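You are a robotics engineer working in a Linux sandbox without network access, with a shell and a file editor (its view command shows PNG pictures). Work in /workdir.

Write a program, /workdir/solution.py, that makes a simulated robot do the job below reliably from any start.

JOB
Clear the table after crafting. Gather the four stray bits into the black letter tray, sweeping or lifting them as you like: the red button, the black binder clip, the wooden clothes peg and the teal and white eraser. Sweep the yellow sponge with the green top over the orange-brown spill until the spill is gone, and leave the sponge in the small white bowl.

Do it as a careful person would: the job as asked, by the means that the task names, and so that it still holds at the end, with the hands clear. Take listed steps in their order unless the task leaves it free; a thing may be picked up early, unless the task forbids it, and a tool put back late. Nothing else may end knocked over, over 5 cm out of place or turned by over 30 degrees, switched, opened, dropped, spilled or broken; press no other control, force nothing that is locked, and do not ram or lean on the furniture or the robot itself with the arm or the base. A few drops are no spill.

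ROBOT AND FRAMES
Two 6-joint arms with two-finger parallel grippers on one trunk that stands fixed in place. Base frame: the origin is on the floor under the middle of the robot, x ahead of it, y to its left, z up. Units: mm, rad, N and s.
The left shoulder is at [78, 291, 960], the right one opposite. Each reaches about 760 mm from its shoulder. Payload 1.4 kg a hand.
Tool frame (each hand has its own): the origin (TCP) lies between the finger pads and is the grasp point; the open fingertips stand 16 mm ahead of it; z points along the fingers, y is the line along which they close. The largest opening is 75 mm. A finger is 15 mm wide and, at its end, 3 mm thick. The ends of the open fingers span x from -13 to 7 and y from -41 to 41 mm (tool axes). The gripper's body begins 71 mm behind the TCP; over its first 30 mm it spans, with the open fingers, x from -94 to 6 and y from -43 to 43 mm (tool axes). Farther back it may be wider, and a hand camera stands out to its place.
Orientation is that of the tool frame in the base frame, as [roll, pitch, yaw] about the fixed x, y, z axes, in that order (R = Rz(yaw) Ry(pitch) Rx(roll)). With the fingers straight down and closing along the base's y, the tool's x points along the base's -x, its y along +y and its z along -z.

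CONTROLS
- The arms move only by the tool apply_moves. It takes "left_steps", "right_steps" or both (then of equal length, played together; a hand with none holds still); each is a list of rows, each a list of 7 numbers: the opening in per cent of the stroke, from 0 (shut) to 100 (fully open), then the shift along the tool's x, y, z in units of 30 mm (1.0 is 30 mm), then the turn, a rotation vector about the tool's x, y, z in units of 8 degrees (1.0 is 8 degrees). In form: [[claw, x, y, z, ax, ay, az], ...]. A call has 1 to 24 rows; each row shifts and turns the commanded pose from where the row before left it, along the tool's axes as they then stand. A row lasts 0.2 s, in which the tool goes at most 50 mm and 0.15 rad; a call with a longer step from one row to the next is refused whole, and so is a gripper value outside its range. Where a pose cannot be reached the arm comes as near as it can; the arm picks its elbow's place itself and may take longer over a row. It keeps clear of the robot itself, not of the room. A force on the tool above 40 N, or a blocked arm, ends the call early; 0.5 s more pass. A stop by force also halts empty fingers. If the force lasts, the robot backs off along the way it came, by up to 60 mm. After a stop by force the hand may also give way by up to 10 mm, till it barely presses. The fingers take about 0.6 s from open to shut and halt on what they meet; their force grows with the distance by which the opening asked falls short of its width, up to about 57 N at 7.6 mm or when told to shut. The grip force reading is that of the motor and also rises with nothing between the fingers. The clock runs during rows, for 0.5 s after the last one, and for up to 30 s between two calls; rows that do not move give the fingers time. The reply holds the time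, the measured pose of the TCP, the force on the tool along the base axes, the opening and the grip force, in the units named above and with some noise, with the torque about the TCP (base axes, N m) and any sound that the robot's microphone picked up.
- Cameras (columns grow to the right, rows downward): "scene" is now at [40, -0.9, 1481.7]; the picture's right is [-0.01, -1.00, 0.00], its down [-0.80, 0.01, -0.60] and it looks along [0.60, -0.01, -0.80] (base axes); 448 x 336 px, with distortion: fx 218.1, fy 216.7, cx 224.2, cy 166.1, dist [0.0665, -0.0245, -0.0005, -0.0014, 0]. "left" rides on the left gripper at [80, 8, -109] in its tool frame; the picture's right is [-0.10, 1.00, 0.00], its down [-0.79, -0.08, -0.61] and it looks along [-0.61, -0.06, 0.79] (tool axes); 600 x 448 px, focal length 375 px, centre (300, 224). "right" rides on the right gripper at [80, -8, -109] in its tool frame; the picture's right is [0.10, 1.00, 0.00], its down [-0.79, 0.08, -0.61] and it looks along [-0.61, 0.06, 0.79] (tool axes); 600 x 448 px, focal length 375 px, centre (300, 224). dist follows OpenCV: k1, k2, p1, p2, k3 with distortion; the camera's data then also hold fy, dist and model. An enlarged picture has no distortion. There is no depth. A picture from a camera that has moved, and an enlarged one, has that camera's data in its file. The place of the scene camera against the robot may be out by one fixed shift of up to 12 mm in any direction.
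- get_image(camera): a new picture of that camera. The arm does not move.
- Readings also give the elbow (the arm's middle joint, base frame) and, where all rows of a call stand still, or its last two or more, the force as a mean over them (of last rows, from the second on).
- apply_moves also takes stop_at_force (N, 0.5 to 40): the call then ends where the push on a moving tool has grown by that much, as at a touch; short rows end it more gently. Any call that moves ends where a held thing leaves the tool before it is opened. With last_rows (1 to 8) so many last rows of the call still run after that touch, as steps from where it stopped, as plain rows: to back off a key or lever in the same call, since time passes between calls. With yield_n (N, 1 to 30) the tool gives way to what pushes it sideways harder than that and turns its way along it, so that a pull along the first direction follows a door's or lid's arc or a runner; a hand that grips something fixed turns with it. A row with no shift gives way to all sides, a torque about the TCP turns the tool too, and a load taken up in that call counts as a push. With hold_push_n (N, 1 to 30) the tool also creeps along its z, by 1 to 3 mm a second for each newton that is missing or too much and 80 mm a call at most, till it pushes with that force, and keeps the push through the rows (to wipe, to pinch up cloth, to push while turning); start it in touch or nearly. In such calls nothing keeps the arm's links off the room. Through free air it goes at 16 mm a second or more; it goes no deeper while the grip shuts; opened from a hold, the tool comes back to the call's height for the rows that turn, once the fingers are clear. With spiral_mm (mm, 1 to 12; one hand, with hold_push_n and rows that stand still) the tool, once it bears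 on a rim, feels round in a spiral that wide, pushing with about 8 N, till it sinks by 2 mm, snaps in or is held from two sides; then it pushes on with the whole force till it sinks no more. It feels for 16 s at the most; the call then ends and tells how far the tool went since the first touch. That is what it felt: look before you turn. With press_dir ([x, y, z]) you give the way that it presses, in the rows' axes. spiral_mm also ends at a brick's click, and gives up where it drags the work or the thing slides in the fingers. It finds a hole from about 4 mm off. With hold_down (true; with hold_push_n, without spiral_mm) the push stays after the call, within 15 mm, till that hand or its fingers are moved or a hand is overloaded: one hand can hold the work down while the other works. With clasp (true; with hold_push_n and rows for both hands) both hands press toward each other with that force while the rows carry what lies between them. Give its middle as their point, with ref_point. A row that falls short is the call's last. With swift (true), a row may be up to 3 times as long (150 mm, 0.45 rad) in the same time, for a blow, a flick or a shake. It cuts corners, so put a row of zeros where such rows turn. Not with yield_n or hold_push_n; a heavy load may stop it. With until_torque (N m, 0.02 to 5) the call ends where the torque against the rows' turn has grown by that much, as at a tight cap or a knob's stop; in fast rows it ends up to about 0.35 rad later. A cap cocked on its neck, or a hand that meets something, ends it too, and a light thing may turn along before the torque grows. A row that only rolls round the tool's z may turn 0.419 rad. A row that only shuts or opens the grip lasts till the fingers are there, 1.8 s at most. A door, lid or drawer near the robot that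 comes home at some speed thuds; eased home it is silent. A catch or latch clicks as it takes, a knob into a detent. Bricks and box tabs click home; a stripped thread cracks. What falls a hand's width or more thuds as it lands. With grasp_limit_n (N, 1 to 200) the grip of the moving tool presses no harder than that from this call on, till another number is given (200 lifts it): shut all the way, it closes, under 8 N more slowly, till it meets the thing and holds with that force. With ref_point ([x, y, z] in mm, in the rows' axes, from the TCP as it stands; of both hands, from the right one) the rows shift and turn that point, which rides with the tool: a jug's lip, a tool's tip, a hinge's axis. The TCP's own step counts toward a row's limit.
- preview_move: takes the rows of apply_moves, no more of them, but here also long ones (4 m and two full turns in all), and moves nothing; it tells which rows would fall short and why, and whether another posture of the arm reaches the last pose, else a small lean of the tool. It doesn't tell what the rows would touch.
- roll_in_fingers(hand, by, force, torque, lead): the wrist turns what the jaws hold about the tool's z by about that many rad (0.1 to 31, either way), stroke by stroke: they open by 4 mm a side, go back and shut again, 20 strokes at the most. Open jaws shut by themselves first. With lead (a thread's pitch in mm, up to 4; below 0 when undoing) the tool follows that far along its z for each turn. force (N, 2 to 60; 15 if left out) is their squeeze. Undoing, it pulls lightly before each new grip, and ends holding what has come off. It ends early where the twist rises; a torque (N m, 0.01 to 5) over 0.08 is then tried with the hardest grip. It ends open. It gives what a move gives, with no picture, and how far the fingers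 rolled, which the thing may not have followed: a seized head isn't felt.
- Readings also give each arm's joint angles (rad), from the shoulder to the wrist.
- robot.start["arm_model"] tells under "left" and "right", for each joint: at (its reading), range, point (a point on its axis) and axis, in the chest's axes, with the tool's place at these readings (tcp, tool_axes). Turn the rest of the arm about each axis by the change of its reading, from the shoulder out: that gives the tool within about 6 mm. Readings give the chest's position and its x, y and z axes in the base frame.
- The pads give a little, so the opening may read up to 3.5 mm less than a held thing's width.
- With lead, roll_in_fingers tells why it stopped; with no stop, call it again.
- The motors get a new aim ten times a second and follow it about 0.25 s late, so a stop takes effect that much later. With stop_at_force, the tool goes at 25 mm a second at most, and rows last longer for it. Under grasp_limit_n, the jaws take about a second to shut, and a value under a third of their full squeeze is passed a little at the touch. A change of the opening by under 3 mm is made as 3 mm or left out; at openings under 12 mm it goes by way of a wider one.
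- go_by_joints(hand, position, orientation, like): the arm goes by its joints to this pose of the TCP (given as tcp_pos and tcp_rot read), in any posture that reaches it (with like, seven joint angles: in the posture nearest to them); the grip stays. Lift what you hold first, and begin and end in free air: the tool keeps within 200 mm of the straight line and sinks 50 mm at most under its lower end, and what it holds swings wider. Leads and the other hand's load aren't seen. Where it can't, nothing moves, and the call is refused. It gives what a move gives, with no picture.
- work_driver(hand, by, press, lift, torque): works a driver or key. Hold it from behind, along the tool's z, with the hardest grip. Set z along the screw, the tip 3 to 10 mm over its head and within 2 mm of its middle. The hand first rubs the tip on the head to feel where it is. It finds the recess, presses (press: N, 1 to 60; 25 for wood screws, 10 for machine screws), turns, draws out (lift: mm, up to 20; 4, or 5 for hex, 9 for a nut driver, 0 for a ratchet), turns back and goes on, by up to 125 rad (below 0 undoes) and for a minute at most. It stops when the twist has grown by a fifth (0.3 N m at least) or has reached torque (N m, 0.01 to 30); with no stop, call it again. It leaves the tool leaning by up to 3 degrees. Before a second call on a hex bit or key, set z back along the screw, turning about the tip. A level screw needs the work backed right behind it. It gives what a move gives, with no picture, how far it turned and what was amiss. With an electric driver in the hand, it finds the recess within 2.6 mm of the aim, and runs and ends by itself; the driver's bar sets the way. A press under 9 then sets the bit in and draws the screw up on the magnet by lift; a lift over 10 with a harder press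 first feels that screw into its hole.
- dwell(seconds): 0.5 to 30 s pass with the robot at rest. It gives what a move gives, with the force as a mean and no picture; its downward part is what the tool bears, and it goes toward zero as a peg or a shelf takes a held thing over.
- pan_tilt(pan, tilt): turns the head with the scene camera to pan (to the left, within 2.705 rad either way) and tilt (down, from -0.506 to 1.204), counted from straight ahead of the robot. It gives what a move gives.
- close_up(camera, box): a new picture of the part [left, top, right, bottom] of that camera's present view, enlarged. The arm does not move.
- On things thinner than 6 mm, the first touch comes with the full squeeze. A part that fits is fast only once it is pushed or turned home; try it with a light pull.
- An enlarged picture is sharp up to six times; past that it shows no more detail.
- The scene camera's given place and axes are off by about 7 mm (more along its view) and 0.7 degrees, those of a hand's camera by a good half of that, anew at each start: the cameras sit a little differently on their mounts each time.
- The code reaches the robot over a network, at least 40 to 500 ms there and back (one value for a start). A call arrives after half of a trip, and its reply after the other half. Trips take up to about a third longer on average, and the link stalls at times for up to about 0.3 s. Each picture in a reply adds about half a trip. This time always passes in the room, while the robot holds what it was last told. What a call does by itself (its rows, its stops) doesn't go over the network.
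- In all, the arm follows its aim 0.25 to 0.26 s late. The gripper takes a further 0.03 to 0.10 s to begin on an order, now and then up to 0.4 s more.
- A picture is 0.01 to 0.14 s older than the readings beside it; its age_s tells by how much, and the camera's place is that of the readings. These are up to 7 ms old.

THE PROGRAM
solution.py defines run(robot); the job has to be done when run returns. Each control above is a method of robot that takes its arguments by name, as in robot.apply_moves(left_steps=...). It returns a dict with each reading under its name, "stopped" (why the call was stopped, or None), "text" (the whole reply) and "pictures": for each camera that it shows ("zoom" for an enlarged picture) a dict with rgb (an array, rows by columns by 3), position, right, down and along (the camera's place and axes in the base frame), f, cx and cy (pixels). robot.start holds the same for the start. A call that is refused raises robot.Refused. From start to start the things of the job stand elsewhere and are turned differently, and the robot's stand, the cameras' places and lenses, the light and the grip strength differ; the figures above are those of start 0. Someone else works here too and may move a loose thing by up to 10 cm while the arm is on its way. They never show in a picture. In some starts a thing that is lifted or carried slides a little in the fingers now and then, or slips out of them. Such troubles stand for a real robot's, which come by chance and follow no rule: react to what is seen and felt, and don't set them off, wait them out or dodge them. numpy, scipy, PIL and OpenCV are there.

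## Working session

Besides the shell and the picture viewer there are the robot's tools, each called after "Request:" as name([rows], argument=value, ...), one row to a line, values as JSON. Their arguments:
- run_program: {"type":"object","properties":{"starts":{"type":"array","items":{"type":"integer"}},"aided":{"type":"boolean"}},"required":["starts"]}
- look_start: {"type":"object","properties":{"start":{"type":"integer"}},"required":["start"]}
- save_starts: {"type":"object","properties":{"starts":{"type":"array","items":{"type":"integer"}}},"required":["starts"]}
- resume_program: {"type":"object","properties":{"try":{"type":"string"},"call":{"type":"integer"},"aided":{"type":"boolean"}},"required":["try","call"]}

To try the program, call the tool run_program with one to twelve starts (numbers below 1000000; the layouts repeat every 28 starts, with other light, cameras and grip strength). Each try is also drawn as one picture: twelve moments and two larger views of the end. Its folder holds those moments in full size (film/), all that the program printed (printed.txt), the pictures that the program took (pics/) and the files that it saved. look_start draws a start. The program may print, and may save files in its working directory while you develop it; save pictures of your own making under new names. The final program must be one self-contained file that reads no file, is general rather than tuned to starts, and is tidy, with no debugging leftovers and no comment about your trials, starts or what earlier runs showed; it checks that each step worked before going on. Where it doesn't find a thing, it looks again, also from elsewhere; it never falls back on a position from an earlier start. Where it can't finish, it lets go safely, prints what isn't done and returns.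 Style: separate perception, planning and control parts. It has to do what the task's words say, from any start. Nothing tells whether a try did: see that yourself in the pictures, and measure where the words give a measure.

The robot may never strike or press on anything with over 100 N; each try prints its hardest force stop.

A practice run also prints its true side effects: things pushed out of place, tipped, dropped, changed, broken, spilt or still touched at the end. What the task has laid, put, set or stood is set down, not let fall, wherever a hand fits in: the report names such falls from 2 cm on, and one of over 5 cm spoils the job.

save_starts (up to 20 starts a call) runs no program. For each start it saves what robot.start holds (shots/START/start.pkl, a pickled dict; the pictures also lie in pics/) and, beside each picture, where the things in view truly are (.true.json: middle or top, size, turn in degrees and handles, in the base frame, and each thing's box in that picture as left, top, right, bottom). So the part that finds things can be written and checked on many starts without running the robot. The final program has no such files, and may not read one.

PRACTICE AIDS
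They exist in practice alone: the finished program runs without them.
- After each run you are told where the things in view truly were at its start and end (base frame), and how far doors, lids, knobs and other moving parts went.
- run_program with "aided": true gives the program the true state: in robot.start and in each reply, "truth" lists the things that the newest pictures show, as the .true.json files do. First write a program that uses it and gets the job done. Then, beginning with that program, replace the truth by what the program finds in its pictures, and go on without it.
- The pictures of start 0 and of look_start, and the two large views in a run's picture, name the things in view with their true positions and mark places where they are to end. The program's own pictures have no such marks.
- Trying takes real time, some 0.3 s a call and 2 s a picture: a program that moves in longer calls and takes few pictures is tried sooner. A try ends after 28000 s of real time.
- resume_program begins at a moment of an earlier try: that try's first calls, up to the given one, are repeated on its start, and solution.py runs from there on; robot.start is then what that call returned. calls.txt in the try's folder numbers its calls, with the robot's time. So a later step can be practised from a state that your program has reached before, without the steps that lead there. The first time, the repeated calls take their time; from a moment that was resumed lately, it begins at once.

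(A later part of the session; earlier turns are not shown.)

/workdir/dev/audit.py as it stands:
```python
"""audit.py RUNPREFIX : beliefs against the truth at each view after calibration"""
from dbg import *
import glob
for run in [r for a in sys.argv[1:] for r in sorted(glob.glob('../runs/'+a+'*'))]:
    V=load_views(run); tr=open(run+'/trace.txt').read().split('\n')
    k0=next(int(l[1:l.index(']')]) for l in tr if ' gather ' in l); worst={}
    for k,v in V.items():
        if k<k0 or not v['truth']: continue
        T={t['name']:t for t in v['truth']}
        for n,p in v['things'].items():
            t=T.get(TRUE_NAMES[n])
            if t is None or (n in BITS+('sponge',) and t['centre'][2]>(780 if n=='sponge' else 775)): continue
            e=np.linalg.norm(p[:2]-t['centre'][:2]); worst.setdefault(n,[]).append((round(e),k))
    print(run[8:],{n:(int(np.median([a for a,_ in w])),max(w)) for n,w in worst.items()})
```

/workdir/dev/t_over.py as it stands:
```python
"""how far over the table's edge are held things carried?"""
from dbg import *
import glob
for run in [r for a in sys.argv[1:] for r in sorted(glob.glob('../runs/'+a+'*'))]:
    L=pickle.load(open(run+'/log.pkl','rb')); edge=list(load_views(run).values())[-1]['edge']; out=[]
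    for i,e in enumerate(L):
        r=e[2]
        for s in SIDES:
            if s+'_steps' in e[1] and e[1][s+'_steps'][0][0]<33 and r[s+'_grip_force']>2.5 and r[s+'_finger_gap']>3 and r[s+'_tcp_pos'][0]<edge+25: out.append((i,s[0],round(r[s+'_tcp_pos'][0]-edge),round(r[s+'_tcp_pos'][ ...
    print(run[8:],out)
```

```bash
cd /workdir/dev; wc -l sol.py p*.py; cat p5_job.py
```

```text
  1823 sol.py
   286 p1_base.py
   600 p2_see.py
   302 p3_plan.py
   192 p4_move.py
   443 p5_job.py
    17 pics.py
    17 probe_self.py
  3680 total


# ======================================================================================
# Job
# ======================================================================================


class Job:
    TRIES = 5
    LANDMARKS = ("button", "peg", "eraser", "sponge", "bowl")
    CALIBRATION_VIEWS = ((1.2, 300.0), (-1.2, 300.0), (0.0, 240.0), (1.2, 240.0), (-1.2, 240.0), (0.0, 330.0))
    MOST_ASIDE = 35.0               # what has been shoved farther is shoved back in the end
    ROOM_TO_WIPE = (26.0, 50.0)     # around the spill: less than the first never does, the second always

    def __init__(self, robot):
        readings = dict(robot.start)
        self.observer = Observer(robot.start)
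        self.calibration, self.things = self.observer.calibration, self.observer.things
        self.arms = {side: Arm(robot, readings, side, self.calibration.arms[side]) for side in SIDES}
        self.cameras = Cameras(robot, readings, self.arms, self.calibration)
        self.gathered = {}          # the bits in the tray, with their places where these are known
        self.spill = None           # the points that the spill covered at first
        self.stain = None           # those that are still to be wiped
        self.stowed = False
        self.shoved = {"tray": np.zeros(3), "bowl": np.zeros(3)}       # by the robot itself
        self.grasp = None           # the last one
        self.search_swivels = cycle((0.0, 0.9, -0.9))

    def do(self):
        self.park_both()
        for arm in self.arms.values():
            self.persist(self.calibrate, arm)
        self.calibration.settled = True
        self.survey()
        for _ in range(2):
            self.gather_bits()
            if not (self.wiped and self.stowed):
                self.persist(self.use_sponge)
        for name in self.shoved:
            self.persist(self.shove_back, name)

    @property
    def wiped(self):
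        return self.spill is not None and len(self.stain) == 0

    def undone(self):
        parts = {f"the {name} is not in the tray": name in self.gathered for name in BITS}
        parts.update({"the spill is not gone": self.wiped, "the sponge is not in the bowl": self.stowed})
        return [part for part, done in parts.items() if not done]

    def persist(self, step, *arguments):
        return any(self.attempt(step, *arguments) for _ in range(self.TRIES))

    def attempt(self, step, *arguments):
        """Tries a step once. After a setback, foreseen or not, it frees the hands and looks at the table afresh."""
        try:
            step(*arguments)
            return True
        except Exception as setback:
            print(f"Setback: {setback}.")
        self.free_hands()
        self.survey()
        return False

    # ---- moving about ----

    def arm_for(self, point):
        return self.arms["left" if point[1] > 0.0 else "right"]

    def lift_clear(self, arm):
        """Raises the hand till its fingertips, and what they hold, can pass over the tray."""
        arm.rise_to(hovering(arm.pose)[0][2])

    def travel(self, arm, pose):
        """Takes one hand to a pose, high over everything and with the other arm out of the way."""
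        for other in self.arms.values():
            if other is not arm:
                self.park(other)
        self.lift_clear(arm)
        arm.go(pose)

    def park(self, arm):
        pose = parking_pose(arm.side)
        if arm.off(pose) > 60.0:
            self.lift_clear(arm)
            arm.go(pose)

    def park_both(self):
        for arm in self.arms.values():
            with suppress(Setback):
                self.park(arm)

    def free_hands(self):
        for arm in self.arms.values():
            for remedy in (self.put_back, self.let_go):
                with suppress(Setback):
                    remedy(arm)
        self.park_both()

    def put_back(self, arm):
        if arm.holds:
            self.travel(arm, hovering(self.grasp.pose))
            height = self.grasp.pose[0][2]
            arm.touch_down(2.0, height, height - 10.0)

    def let_go(self, arm):
        if 3.0 < arm.gap < arm.opened - 2.0:
            arm.open_to(arm.opened)
        self.lift_clear(arm)
        if arm.gap < STROKE - 2.0:
            arm.open_to(STROKE)

    # ---- looking ----

    def survey(self):
        """Looks over the whole table from the head and brings all that is known up to date."""
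        view = self.cameras.from_head(WORK_AREA, tiles=3)
        self.observer.note_table(view)
        study = self.observer.study(view)
        sightings = self.observer.note(study, ["bowl"])
        if not sightings and not self.observer.follow(study, "bowl"):
            self.things.pop("bowl", None)
        self.stowed = "bowl" in self.things and study.sponge_in(self.things["bowl"])
        for name in (*BITS, "sponge"):
            if not (name in self.gathered and study.in_tray(name)):
                sightings.update(self.observer.note(study, [name]))
            if name in sightings:
                self.gathered.pop(name, None)
            else:
                self.things.pop(name, None)
                self.notice_in_tray(study, name)
        self.notice_spill(study)
        return sightings

    def notice_in_tray(self, study, name):
        if name in BITS and study.in_tray(name):
            self.gathered.setdefault(name, None)
            return True
        return False

    def notice_spill(self, study):
        if self.spill is None:
            self.spill = self.stain = study.find_spill(self.things.values())
        return self.spill is not None

    def look_at(self, arm, point, swivel, distance):
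        """A study of a point through the hand's camera, or None if the arm cannot look there."""
        pose = plan_view(arm.kinematics, point, swivel, distance)
        if pose is None:
            return None
        self.travel(arm, pose)
        return self.observer.study(self.cameras.from_hand(arm.side))

    def search(self, name, notice):
        """Takes the hands' cameras over the table till `notice` finds what it is after in a study."""
        swivel = next(self.search_swivels)
        for arm in self.arms.values():
            for point in search_points(arm.side):
                study = self.look_at(arm, point, swivel, 330.0)
                if study and notice(study):
                    return
        raise Setback(f"the {name} is nowhere to be seen")

    def locate(self, name):
        """Searches for a thing that the head has not seen."""
        if name not in self.things:
            self.search(name, lambda study: self.observer.note(study, [name], 18) or self.notice_in_tray(study, name))

    def calibrate(self, arm):
        """Shows the things on the arm's side to its camera from many sides, and fits the arm's errors."""
        before = self.survey()
        marks = {name: Landmark(replace(sighting.thing), [sighting]) for name, sighting in before.items()
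                 if name in self.LANDMARKS and self.arm_for(sighting.thing.foot) is arm}
        if not marks:
            raise Setback(f"there is nothing for the {arm.side} hand to take its bearings from")
        self.calibration.start_over(arm.side, list(marks.values()))
        for mark, (swivel, distance) in zip(cycle(marks.values()), self.CALIBRATION_VIEWS):
            study = self.look_at(arm, mark.thing.foot, swivel, distance)
            if study:
                self.observer.note_bearings(study, marks)
        self.feel_table(arm, np.mean([mark.thing.foot for mark in marks.values()], axis=0))
        self.park(arm)
        after = self.survey()
        for name in marks:
            if name not in after or after[name].shift_from(before[name]) > 3.0:
                raise Setback(f"the {name} has been moved")

    def feel_table(self, arm, near):
        """Touches the bare table near a point, which tells its height better than pictures do."""
        pose = plan_touch(arm.kinematics, self.observer.bare_spots, near, self.obstacles())
        if pose is None:
            return
        self.travel(arm, hovering(pose))
        arm.open_to(STROKE)
        self.observer.note_bearings(self.observer.study(self.cameras.from_hand(arm.side)), {})
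        height = pose[0][2]
        if abs(arm.touch_down(2.0, height, height - 22.0) - height) > 20.0:
            raise Setback("the table is not felt where it is seen")
        self.calibration.note_touch(arm.side, arm.joints)

    # ---- taking and carrying things ----

    def obstacles(self, *apart_from):
        return [thing for name, thing in self.things.items() if name not in apart_from]

    def grasp_for(self, name, like=None):
        thing = self.things[name]
        arm = self.arm_for(thing.foot).kinematics
        obstacles = self.obstacles(name, "bowl" if thing.floor > TABLE_Z else None)
        goals = (tray_goals(arm, self.things.get("tray")) if name in BITS
                 else sponge_goals(arm, self.stain, self.things.get("bowl")))
        return plan_grasp(arm, thing, obstacles, self.observer.table_edge, like, goals)

    def shift_seen(self, arm, name):
        """Looks with the hand's camera; returns how far the thing lies from where it was thought to be."""
        before = self.things[name]
        study = self.observer.study(self.cameras.from_hand(arm.side))
        self.observer.refine(study, [bit for bit in BITS if bit in self.things and bit != name])
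        if not self.observer.note(study, [name]) and not study.hides(before):
            raise Setback(f"the {name} is not where it was seen")
        shift = np.linalg.norm(self.things[name].foot - before.foot)
        if before.sure and not self.things[name].sure and shift < 15.0:
            self.things[name], shift = before, 0.0
        return shift

    def approach(self, arm, name):
        """Brings the open hand just above a thing, following it if it has been moved."""
        grasp, looked_from = self.grasp_for(name), None
        for _ in range(7):
            if grasp is None or self.arm_for(grasp.thing.foot) is not arm:
                raise Setback(f"there is no way to take the {name}")
            if looked_from is not None and grasp.is_like(looked_from):
                if np.linalg.norm((arm.pose[0] - grasp.pose[0])[:2]) > 12.0:
                    self.travel(arm, hovering(grasp.pose))
                arm.settle(raised(grasp.pose, grasp.thing.shape.size[2] - GRIPS[name].tips + 10.0))
                if self.shift_seen(arm, name) < 3.0:
                    return grasp
            else:
                self.travel(arm, plan_hover(arm.kinematics, grasp))
                arm.open_to(grasp.opening)
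                self.shift_seen(arm, name)
            grasp, looked_from = self.grasp_for(name, like=grasp.pose[1]), grasp
        raise Setback(f"the {name} does not stay in one place")

    def take(self, name):
        """Grips a thing and lifts it; returns the arm and the grasp as it came about."""
        arm, grip = self.arm_for(self.things[name].foot), GRIPS[name]
        self.grasp = grasp = self.approach(arm, name)
        height = grasp.pose[0][2]
        if grip.tips:
            arm.go(grasp.pose, pace=10.0, within=4.0)
        elif arm.touch_down(2.0, height, height - 10.0) > height + 6.0:
            self.feel_table(arm, grasp.thing.foot)
            raise Setback(f"a finger has landed on top of something at the {name}")
        if not arm.shut(grip) and arm.gap > grip.widest:      # a fingertip may have caught on the table's edge
            arm.open_to(grasp.opening)
            arm.ease_up(3.0)
            arm.shut(grip)
        if not arm.holds:
            raise Setback(f"the fingers have missed the {name}")
        grasp.pose, grasp.opening = arm.pose, arm.gap + LET_GO
        self.lift_clear(arm)
        return arm, grasp

    def release(self, arm):
        """Lets go of a bit that has touched down. The hand first takes its weight off, so that it drags nothing."""
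        arm.ease_up(1.5)
        arm.open_to(arm.gap + LET_GO)
        self.lift_clear(arm)

    def carry_over(self, arm, name, plan):
        """Brings a held thing just above its planned pose in the tray or the bowl, following these if they move."""
        confirmed = False
        for _ in range(4):
            pose = plan()
            if pose is None:
                raise Setback(f"the {name} is out of reach")
            if name == "bowl":
                self.travel(arm, raised(pose, OVER_BOWL))
                arm.settle(raised(pose, OVER_BOWL / 2))
            else:
                self.travel(arm, hovering(pose))
            if confirmed or self.look_again(name)[1] < 12.0:
                return pose
            self.hold_aside(arm)        # since the arm hides much, a clear look has the last word
            self.things[name], shift = self.look_again(name)
            confirmed = shift < 12.0
        raise Setback(f"the {name} does not stay in one place")

    def hold_aside(self, arm):
        self.travel(arm, plan_aside(arm.kinematics, self.grasp, self.observer.table_edge) or parking_pose(arm.side))

    def look_again(self, name):
        """The tray or the bowl as the head sees it now, and how far that is from its last place."""
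        before = self.things[name]
        seen = self.observer.study(self.cameras.from_head(around(before, 110.0))).follow(before)
        return (seen, np.linalg.norm(seen.foot - before.foot)) if seen else (before, np.inf)

    def shove(self, name, way, distance):
        """Slides the tray or the bowl along the table, if an arm can."""
        self.locate(name)
        thing = self.things[name]
        arm = self.arm_for(thing.foot - way * thing.shape.size[1])
        poses = plan_shove(arm.kinematics, thing, way, distance)
        if poses is None:
            return
        self.travel(arm, hovering(poses[0]))
        arm.open_to(STROKE)
        for pose in poses:
            arm.go(pose, pace=8.0, within=4.0)
        self.park(arm)
        self.survey()
        self.locate(name)
        shift = self.things[name].foot - thing.foot
        self.shoved[name] += shift if np.linalg.norm(shift) < distance + 20.0 else way * distance

    def shove_back(self, name):
        distance = np.linalg.norm(self.shoved[name])
        if distance > self.MOST_ASIDE:
            self.shove(name, -self.shoved[name] / distance, distance - 10.0)

    # ---- the bits ----

    def gather_bits(self):
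        """Gathers the bits, those with most room around them first, till the head sees none left."""
        tries = dict.fromkeys(BITS, 0)

        def effort(name):
            grasp = self.grasp_for(name) if name in self.things else None
            return tries[name], -min(grasp.room, 8.0) if grasp else np.inf

        while left := [name for name in BITS if name not in self.gathered and tries[name] < self.TRIES]:
            name = min(left, key=effort)
            tries[name] += 1
            if self.attempt(self.gather, name, 3.0 * tries[name]) and len(left) == 1:
                self.park_both()
                self.survey()

    def gather(self, name, least_room):
        self.locate("tray")
        self.locate(name)
        if name in self.things:
            self.make_room(name, least_room)
        if name in self.gathered:
            return
        arm, grasp = self.take(name)
        others = list(filter(None, self.gathered.values()))
        pose = self.carry_over(arm, "tray", lambda: plan_tray_place(arm.kinematics, grasp, self.things["tray"], others))
        height = pose[0][2]
        if arm.touch_down(2.0, height, height - 12.0) > height + 15.0:
            raise Setback("something is in the way above the tray's floor")
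        self.gathered[name] = grasp.thing_at(pose)
        del self.things[name]
        self.release(arm)

    def make_room(self, name, least_room):
        """Slides the tray a little aside if a bit lies too close to its wall for the fingers."""
        thing, tray, grasp = self.things[name], self.things["tray"], self.grasp_for(name)
        cramped = grasp.room_from([tray]) < least_room if grasp else tray.beside(thing.foot) < 30.0
        if cramped and np.linalg.norm(self.shoved["tray"]) < self.MOST_ASIDE:
            self.shove("tray", tray.way_from(thing.foot), 15.0)
            self.locate(name)

    # ---- the sponge ----

    def use_sponge(self):
        if self.spill is None:
            self.search("spill", self.notice_spill)
        for _ in range(3):
            for name in ("tray", "bowl", "sponge"):
                self.locate(name)
            if self.wiped or self.lay_spill_free():
                break
        arm, grasp = self.take("sponge")
        for _ in range(4):
            strokes = None if self.wiped else self.strokes_for(grasp)
            if strokes is None:
                break
            self.wipe(arm, strokes)
            self.check_spill(arm)
        if self.stain is self.spill:
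            raise Setback("there is no room to wipe the spill")
        self.put_in_bowl(arm, grasp)

    def strokes_for(self, grasp):
        arm = self.arm_for(grasp.thing.foot).kinematics
        return plan_strokes(arm, grasp, self.stain, self.obstacles("sponge"), self.observer.table_edge)

    def lay_spill_free(self):
        """True if there is room to wipe; otherwise it slides the tray or the bowl away from the spill."""
        room, name = min((self.things[name].beside(self.stain).min(), name) for name in self.shoved)
        least, ample = self.ROOM_TO_WIPE
        if room > ample or (room > least and (grasp := self.grasp_for("sponge")) and self.strokes_for(grasp)):
            return True
        self.shove(name, self.things[name].way_from(self.spill.mean(axis=0)), max(ample - room, 15.0))
        return False

    def wipe(self, arm, strokes):
        self.travel(arm, hovering(strokes[0][0]))
        for start, end in strokes * 2:
            arm.go(raised(start, SKIM), pace=25.0, within=6.0)
            if arm.touch_down(1.0, start[0][2], start[0][2] - 6.0) > start[0][2] + 32.0:
                raise Setback("the sponge has landed on top of something")
            arm.slide(end[0] - start[0], 10.0, **arm.pressing(1.0))
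            arm.rise_to(end[0][2] + SKIM)
        arm.go(raised(strokes[-1][0], SKIM), pace=25.0)

    def check_spill(self, arm):
        """Holds the sponge aside and sees from the head what is left of the spill."""
        self.hold_aside(arm)
        stain = self.observer.study(self.cameras.from_head(bounds(self.spill, 70.0))).remains(self.spill)
        if stain is None:
            raise Setback("the spill's place cannot be seen")
        self.stain = stain

    def put_in_bowl(self, arm, grasp):
        others = self.obstacles("sponge", "bowl")
        pose = self.carry_over(arm, "bowl", lambda: plan_bowl_place(arm.kinematics, grasp, self.things["bowl"], others))
        height = pose[0][2]
        for _ in range(3):
            if arm.touch_down(1.0, height, height - 1.0) > height + 12.0:
                raise Setback("the sponge does not go into the bowl")
            arm.open_to(STROKE)
            arm.draw_up(30.0)
            arm.rise_to(height + OVER_BOWL)
            if not arm.shut(GRIPS["sponge"]):       # it has not come up with the open fingers
                arm.open_to(STROKE)
                break
        self.park(arm)
        self.survey()
        if not self.stowed:
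            raise Setback("the sponge has not settled in the bowl")


def run(robot):
    job = Job(robot)
    try:
        job.do()
    except Exception as trouble:
        print(f"Giving up: {trouble}.")
    job.free_hands()
    for part in job.undone():
        print(f"Not done: {part}.")
```

```bash
cd /workdir; for s in 55 48 44; do echo == $s; cat runs/037_start$s/printed.txt | head -20; done; cat dev/moved.py; cat dev/dbg.py
```

```text
== 55
[100] Setback: it has slipped from the fingers.
== 48
[147] Setback: it has slipped from the fingers.
== 44
[167] Setback: it has slipped from the fingers.
[187] Setback: it has slipped from the fingers.
"""when did things move?"""
import pickle,sys,numpy as np
run=sys.argv[1]; names=sys.argv[2:] or ['letter tray','small bowl']
L=pickle.load(open('../runs/'+run+'/log.pkl','rb')); last={}
for i,e in enumerate(L):
    r=e[2]
    if 'clock' in r: rd=r
    for t in r.get('truth') or []:
        if t['name'] in names:
            c=np.array(t['centre'])
            if t['name'] not in last or np.linalg.norm(c-last[t['name']])>1.5:
                last[t['name']]=c; s='left' if 'left_steps' in e[1] else 'right'
                print(i,e[0],[k for k in e[1] if 'steps' not in k],t['name'],c,t.get('yaw'),t.get('tilt'),s,rd[s+'_tcp_pos'],rd[s+'_contact_force'],rd[s+'_finger_gap'])
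"""development wrappers: record every reply, print positions"""
import sys,pickle,time; sys.path.insert(0,'/workdir/dev')
import importlib, sol; importlib.reload(sol)
from sol import *
np.set_printoptions(precision=1,suppress=True,linewidth=170)
class Rec:
    def __init__(s,robot): s._r=robot; s.start=robot.start; s.Refused=robot.Refused; s.log=[('start',{},robot.start)]
    def __getattr__(s,n):
        def f(**kw):
            r=getattr(s._r,n)(**kw); s.log.append((n,kw,r)); return r
        return f
    def save(s): pickle.dump(s.log,open('log.pkl','wb'))
def tipz(arm): return placed(tip_corners(arm.gap),arm.pose)[:,2].min()-TABLE_Z
def show(arm,tag,target=None):
    r=arm.readings; p,R=arm.pose
    e='' if target is None else f"err(tool) {target[1].T@(p-target[0])} rot {np.degrees(turn_vector(target[1].T@R))}"
    print(f"{tag} t={r['clock']} tipz {tipz(arm):.1f} {e} F {r[arm.side+'_contact_force']} gap {arm.gap} grip {r[arm.side+'_grip_force']} {r['stopped'] or ''}")
def trace(names=('settle','touch_down','shut','open_to')):
    """prints the arm's state after these Arm methods"""
    for n in names:
        def wrapd(f,n=n):
            def g(self,*a,**k):
                r=f(self,*a,**k); show(self,'  '+n,a[0] if n in('settle','go') else None); return r
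            return g
        setattr(Arm,n,wrapd(getattr(Arm,n)))
class EndOfLog(BaseException): pass
class Replay:
    """feeds a logged run back to the program"""
    class Refused(Exception): pass
    def __init__(s,run,stop=10**9): s.log=pickle.load(open(run+'/log.pkl','rb')); s.start=s.log[0][2]; s.k=0; s.stop=stop
    def __getattr__(s,n):
        def f(**kw):
            s.k+=1
            if s.k>=min(len(s.log),s.stop) or s.log[s.k][0]!=n: raise EndOfLog(s.k,n)
            return s.log[s.k][2]
        return f
class Hybrid:
    """replays a logged run up to call k, then goes on with the real (resumed) robot"""
    def __init__(s,robot,run,k): s._r=robot; s.Refused=robot.Refused; s.old=pickle.load(open('/workdir/runs/'+run+'/log.pkl','rb'))[:k+1]; s.start=s.old[0][2]; s.n=0
    def __getattr__(s,n):
        def f(**kw):
            s.n+=1
            if s.n<len(s.old):
                assert s.old[s.n][0]==n,(s.n,n,s.old[s.n][0]); return s.old[s.n][2]
            return getattr(s._r,n)(**kw)
        return f
def true(reply,name):
    return next(([round(v) for v in t['centre']] for t in reply.get('truth') or [] if t['name']==name),None)
def full(robot,patch=None,out='.'):
    """runs the real program, with a trace to trace.txt and the log to log.pkl"""
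    import contextlib,builtins
    rec=Rec(robot); f=open(out+'/trace.txt','w')
    def quiet(fn):
        def g(*a,**k):
            with contextlib.redirect_stdout(f): return fn(*a,**k)
        return g
    global show
    show=quiet(show); trace(('settle','touch_down','shut','open_to'))
    import traceback
    def loud(*a):
        if sys.exc_info()[0] not in (None,Setback): builtins.print(traceback.format_exc())
        builtins.print(f'[{len(rec.log)-1}]',*a); builtins.print(f'[{len(rec.log)-1}]',*a,file=f)
    sol.print=loud
    for n in ('calibrate','gather','make_room','use_sponge','wipe','check_spill','put_in_bowl','survey','search'):
        def w(fn,n=n):
            def g(self,*a):
                builtins.print(f'[{len(rec.log)-1}]',n,[x for x in a if isinstance(x,str)],file=f); r=fn(self,*a)
                if n=='survey': builtins.print('     ',{k:np.round(v.place[:2]).tolist() for k,v in self.things.items()},'in tray',list(self.gathered),self.stowed,file=f)
                if n=='check_spill': builtins.print('      left',len(self.stain),file=f)
                return r
            return g
        setattr(Job,n,w(getattr(Job,n)))
    views={}; old=Observer.study
    def study(self,view):
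        st=old(self,view); k=len(rec.log)-1; tray=self.things.get('tray')
        truth=next((e[2]['truth'] for e in rec.log[::-1] if e[2].get('truth')),None)
        views[k]=dict(k=k,view={**vars(view),'missing':None,'rgb':cv2.imencode('.png',np.round(view.rgb).astype(np.uint8))[1]},camera=(st.position,st.axes),edge=self.table_edge,
                      blind=np.packbits(st.blind),tray=None if tray is None else tray.place.copy(),slack=st.slack,truth=truth,things={n:t.place.copy() for n,t in self.things.items()})
        return st
    Observer.study=study
    if patch: patch(rec)
    try: sol.run(rec)
    finally:
        f.close(); pickle.dump(views,open(out+'/views.pkl','wb'))
        if out=='.': rec.save()
def load_views(run): return pickle.load(open(run+'/views.pkl','rb'))
def restudy(v):
    rgb=cv2.imdecode(v['view']['rgb'],1); h,w=rgb.shape[:2]; view=View(**{**v['view'],'rgb':rgb,'missing':np.zeros((h,w),bool)})
    tray=None if v['tray'] is None else Thing('tray',SHAPES['tray'][0],v['tray'])
    return Study(view,v['camera'],v['edge'],cv2.morphologyEx(np.unpackbits(v['blind'])[:h*w].reshape(h,w),cv2.MORPH_OPEN,np.ones((11,11)))>0,tray,v['slack'])
TRUE_NAMES={'button':'button','clip':'binder clip','peg':'clothes peg','eraser':'eraser','sponge':'sponge','bowl':'small bowl','tray':'letter tray'}
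```

```bash
cd /workdir/dev; python3 audit.py 037 2>&1 | tail -40; python3 t_over.py 037 2>&1 | tail -15
```

```text
037_start40 {'tray': (9, (9, 330)), 'bowl': (5, (6, 330)), 'clip': (19, (19, 97)), 'peg': (11, (11, 122)), 'eraser': (12, (14, 159)), 'sponge': (5, (6, 224)), 'button': (11, (14, 185))}
037_start41 {'tray': (13, (14, 321)), 'bowl': (17, (18, 321)), 'peg': (10, (10, 136)), 'eraser': (10, (11, 167)), 'sponge': (19, (19, 206)), 'button': (12, (13, 79)), 'clip': (13, (13, 105))}
037_start44 {'tray': (8, (9, 446)), 'bowl': (4, (4, 432)), 'button': (11, (11, 72)), 'clip': (14, (18, 102)), 'peg': (11, (11, 127)), 'eraser': (14, (15, 198)), 'sponge': (4, (4, 247))}
037_start45 {'tray': (11, (11, 394)), 'bowl': (13, (13, 394)), 'button': (9, (9, 78)), 'eraser': (9, (11, 180)), 'sponge': (13, (13, 218)), 'clip': (14, (17, 118)), 'peg': (16, (16, 146))}
037_start46 {'tray': (6, (6, 325)), 'bowl': (5, (7, 325)), 'button': (6, (7, 76)), 'peg': (8, (10, 148)), 'eraser': (6, (7, 178)), 'sponge': (6, (6, 213)), 'clip': (9, (10, 72))}
037_start48 {'tray': (4, (5, 334)), 'bowl': (7, (8, 74)), 'button': (7, (7, 80)), 'clip': (15, (17, 106)), 'peg': (6, (13, 155)), 'eraser': (5, (11, 167)), 'sponge': (7, (7, 234))}
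037_start49 {'tray': (12, (12, 318)), 'bowl': (10, (10, 318)), 'button': (11, (11, 70)), 'clip': (12, (13, 102)), 'peg': (14, (15, 140)), 'eraser': (10, (13, 176)), 'sponge': (11, (13, 211))}
037_start51 {'tray': (4, (4, 320)), 'bowl': (4, (4, 320)), 'button': (0, (0, 75)), 'peg': (4, (4, 140)), 'eraser': (4, (4, 170)), 'sponge': (4, (4, 216)), 'clip': (9, (9, 106))}
037_start52 {'tray': (8, (9, 195)), 'bowl': (11, (12, 111)), 'button': (4, (6, 79)), 'clip': (12, (89, 89)), 'peg': (11, (13, 118)), 'eraser': (4, (6, 151)), 'sponge': (14, (14, 216))}
037_start53 {'tray': (3, (3, 319)), 'bowl': (3, (3, 319)), 'peg': (5, (10, 141)), 'eraser': (5, (5, 166)), 'sponge': (4, (4, 215)), 'button': (4, (4, 77)), 'clip': (8, (9, 108))}
037_start54 {'tray': (5, (6, 202)), 'bowl': (10, (10, 344)), 'button': (4, (6, 75)), 'peg': (2, (3, 103)), 'eraser': (3, (3, 133)), 'sponge': (9, (9, 222)), 'clip': (12, (36, 180))}
037_start55 {'tray': (4, (5, 319)), 'bowl': (6, (6, 319)), 'peg': (7, (9, 145)), 'eraser': (6, (6, 178)), 'sponge': (5, (5, 216)), 'button': (5, (162, 106)), 'clip': (8, (9, 115))}
037_start40 []
037_start41 []
037_start44 []
037_start45 []
037_start46 [(83, 'l', 22, 98), (84, 'l', 22, 108), (219, 'r', 24, 117)]
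037_start48 []
037_start49 []
037_start51 [(180, 'l', 14, 14), (181, 'l', 14, 14), (189, 'l', 7, 20), (190, 'l', 7, 20), (191, 'l', 5, 106)]
037_start52 []
037_start53 [(178, 'l', 25, 15), (179, 'l', 25, 15), (180, 'l', 20, 98), (181, 'l', 21, 112)]
037_start54 [(139, 'l', 24, 15), (140, 'l', 24, 15), (141, 'l', 21, 102), (142, 'l', 22, 113)]
037_start55 []
```

```bash
cd /workdir; for s in 55 48 44; do echo == $s; grep -n -B9 -A4 'Setback' runs/037_start$s/trace.txt | cut -c1-200; done
```

```text
== 55
17-[71] gather ['button']
18-[71] make_room ['button']
19-  open_to t=132.9 tipz 102.4  F [-7.4, 2.8, -1.1] gap 39.9 grip 0.1 
20-  settle t=138.1 tipz 12.7 err(tool) [-0.4 -0.3  1.1] rot [-0.3 -0.  -0. ] F [1.8, -0.8, 0.7] gap 39.9 grip 0.0 
21-  open_to t=143.4 tipz 100.1  F [-0.3, -1.4, -1.2] gap 39.9 grip 0.1 
22-  open_to t=152.9 tipz 92.1  F [4.0, 0.4, -0.6] gap 39.9 grip 0.0 
23-  settle t=162.8 tipz 14.6 err(tool) [-0.2 -0.2 -0.6] rot [0.2 0.  0.1] F [-6.8, 0.9, 0.9] gap 39.9 grip 0.1 
24-  touch_down t=167.2 tipz 0.7  F [-2.5, 1.8, 5.6] gap 40.3 grip 0.7 
25-  shut t=170.4 tipz 0.8  F [-5.4, 2.3, 5.0] gap 20.1 grip 15.9 
26:[100] Setback: it has slipped from the fingers.
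27-  open_to t=177.4 tipz 89.9  F [-3.3, 2.5, -0.1] gap 74.9 grip 0.1 
28-[103] survey []
29-      {'tray': [504.0, -32.0], 'bowl': [527.0, -499.0], 'clip': [487.0, 229.0], 'peg': [559.0, 194.0], 'eraser': [398.0, 191.0], 'sponge': [566.0, -310.0]} in tray ['button'] False
30-[106] gather ['clip']
== 48
30-  shut t=224.6 tipz -3.7  F [0.7, -0.3, 4.8] gap 24.0 grip 7.3 
31-  touch_down t=243.6 tipz 2.9  F [-1.8, 1.0, 4.3] gap 22.5 grip 8.1 
32-  open_to t=251.1 tipz 4.0  F [-0.3, 0.7, 0.7] gap 36.6 grip 0.1 
33-[135] gather ['peg']
34-[135] make_room ['peg']
35-  open_to t=260.5 tipz 98.5  F [4.6, -1.4, -0.2] gap 36.6 grip 0.1 
36-  settle t=266.4 tipz 19.6 err(tool) [0.5 0.7 0.3] rot [-0.3 -0.2 -0.2] F [-1.3, 0.5, 2.0] gap 36.6 grip 0.0 
37-  touch_down t=272.2 tipz -2.3  F [-0.6, 0.7, 4.7] gap 36.6 grip 0.4 
38-  shut t=276.0 tipz -2.7  F [-0.1, 0.1, 6.0] gap 12.9 grip 12.3 
39:[147] Setback: it has slipped from the fingers.
40-  open_to t=282.1 tipz 97.0  F [-0.7, -0.3, -0.5] gap 74.4 grip 0.2 
41-[152] survey []
42-      {'tray': [492.0, -4.0], 'bowl': [554.0, -379.0], 'peg': [483.0, 262.0], 'eraser': [452.0, 144.0], 'sponge': [419.0, -419.0]} in tray ['button', 'clip'] False
43-[155] gather ['eraser']
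== 44
38-  shut t=238.9 tipz 3.8  F [2.4, 0.9, 4.8] gap 12.9 grip 13.8 
39-  touch_down t=256.1 tipz 9.7  F [2.2, -2.7, 5.2] gap 12.9 grip 12.9 
40-  open_to t=261.9 tipz 11.1  F [-0.3, -0.6, -1.1] gap 26.9 grip 0.1 
41-[154] gather ['eraser']
42-[154] make_room ['eraser']
43-  open_to t=272.1 tipz 97.6  F [0.1, -0.4, -0.4] gap 46.2 grip 0.0 
44-  settle t=279.0 tipz 22.2 err(tool) [-0.8  0.5 -0.2] rot [-0.   0.1 -0.1] F [-4.9, 0.7, 3.0] gap 46.2 grip 0.1 
45-  touch_down t=283.8 tipz 2.4  F [-0.8, 0.1, 3.9] gap 46.2 grip 0.0 
46-  shut t=291.6 tipz 2.4  F [3.7, 2.5, 4.6] gap 21.3 grip 15.7 
47:[167] Setback: it has slipped from the fingers.
48-  open_to t=297.3 tipz 95.5  F [-0.3, 0.3, -2.1] gap 74.9 grip 0.0 
49-[171] survey []
50-      {'tray': [447.0, -40.0], 'bowl': [524.0, -363.0], 'eraser': [375.0, 411.0], 'sponge': [340.0, -430.0]} in tray ['button', 'clip', 'peg'] False
51-[174] gather ['eraser']
52-[174] make_room ['eraser']
53-  open_to t=308.2 tipz 91.8  F [-6.6, -1.8, -0.4] gap 45.1 grip 0.1 
54-  settle t=313.1 tipz 21.6 err(tool) [ 0.5 -0.1  0.4] rot [-0.  -0.  -0.3] F [1.0, 0.7, 1.5] gap 45.1 grip 0.1 
55-  touch_down t=318.0 tipz 2.1  F [0.2, 0.4, 4.6] gap 45.1 grip 0.0 
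56-  shut t=321.6 tipz 2.0  F [-1.5, -0.8, 5.1] gap 21.3 grip 15.6 
57:[187] Setback: it has slipped from the fingers.
58-  open_to t=327.1 tipz 95.8  F [-1.0, -0.4, -1.6] gap 74.9 grip 0.1 
59-[191] survey []
60-      {'tray': [448.0, -40.0], 'bowl': [524.0, -363.0], 'eraser': [362.0, 421.0], 'sponge': [340.0, -430.0]} in tray ['button', 'clip', 'peg'] False
61-[194] gather ['eraser']
```

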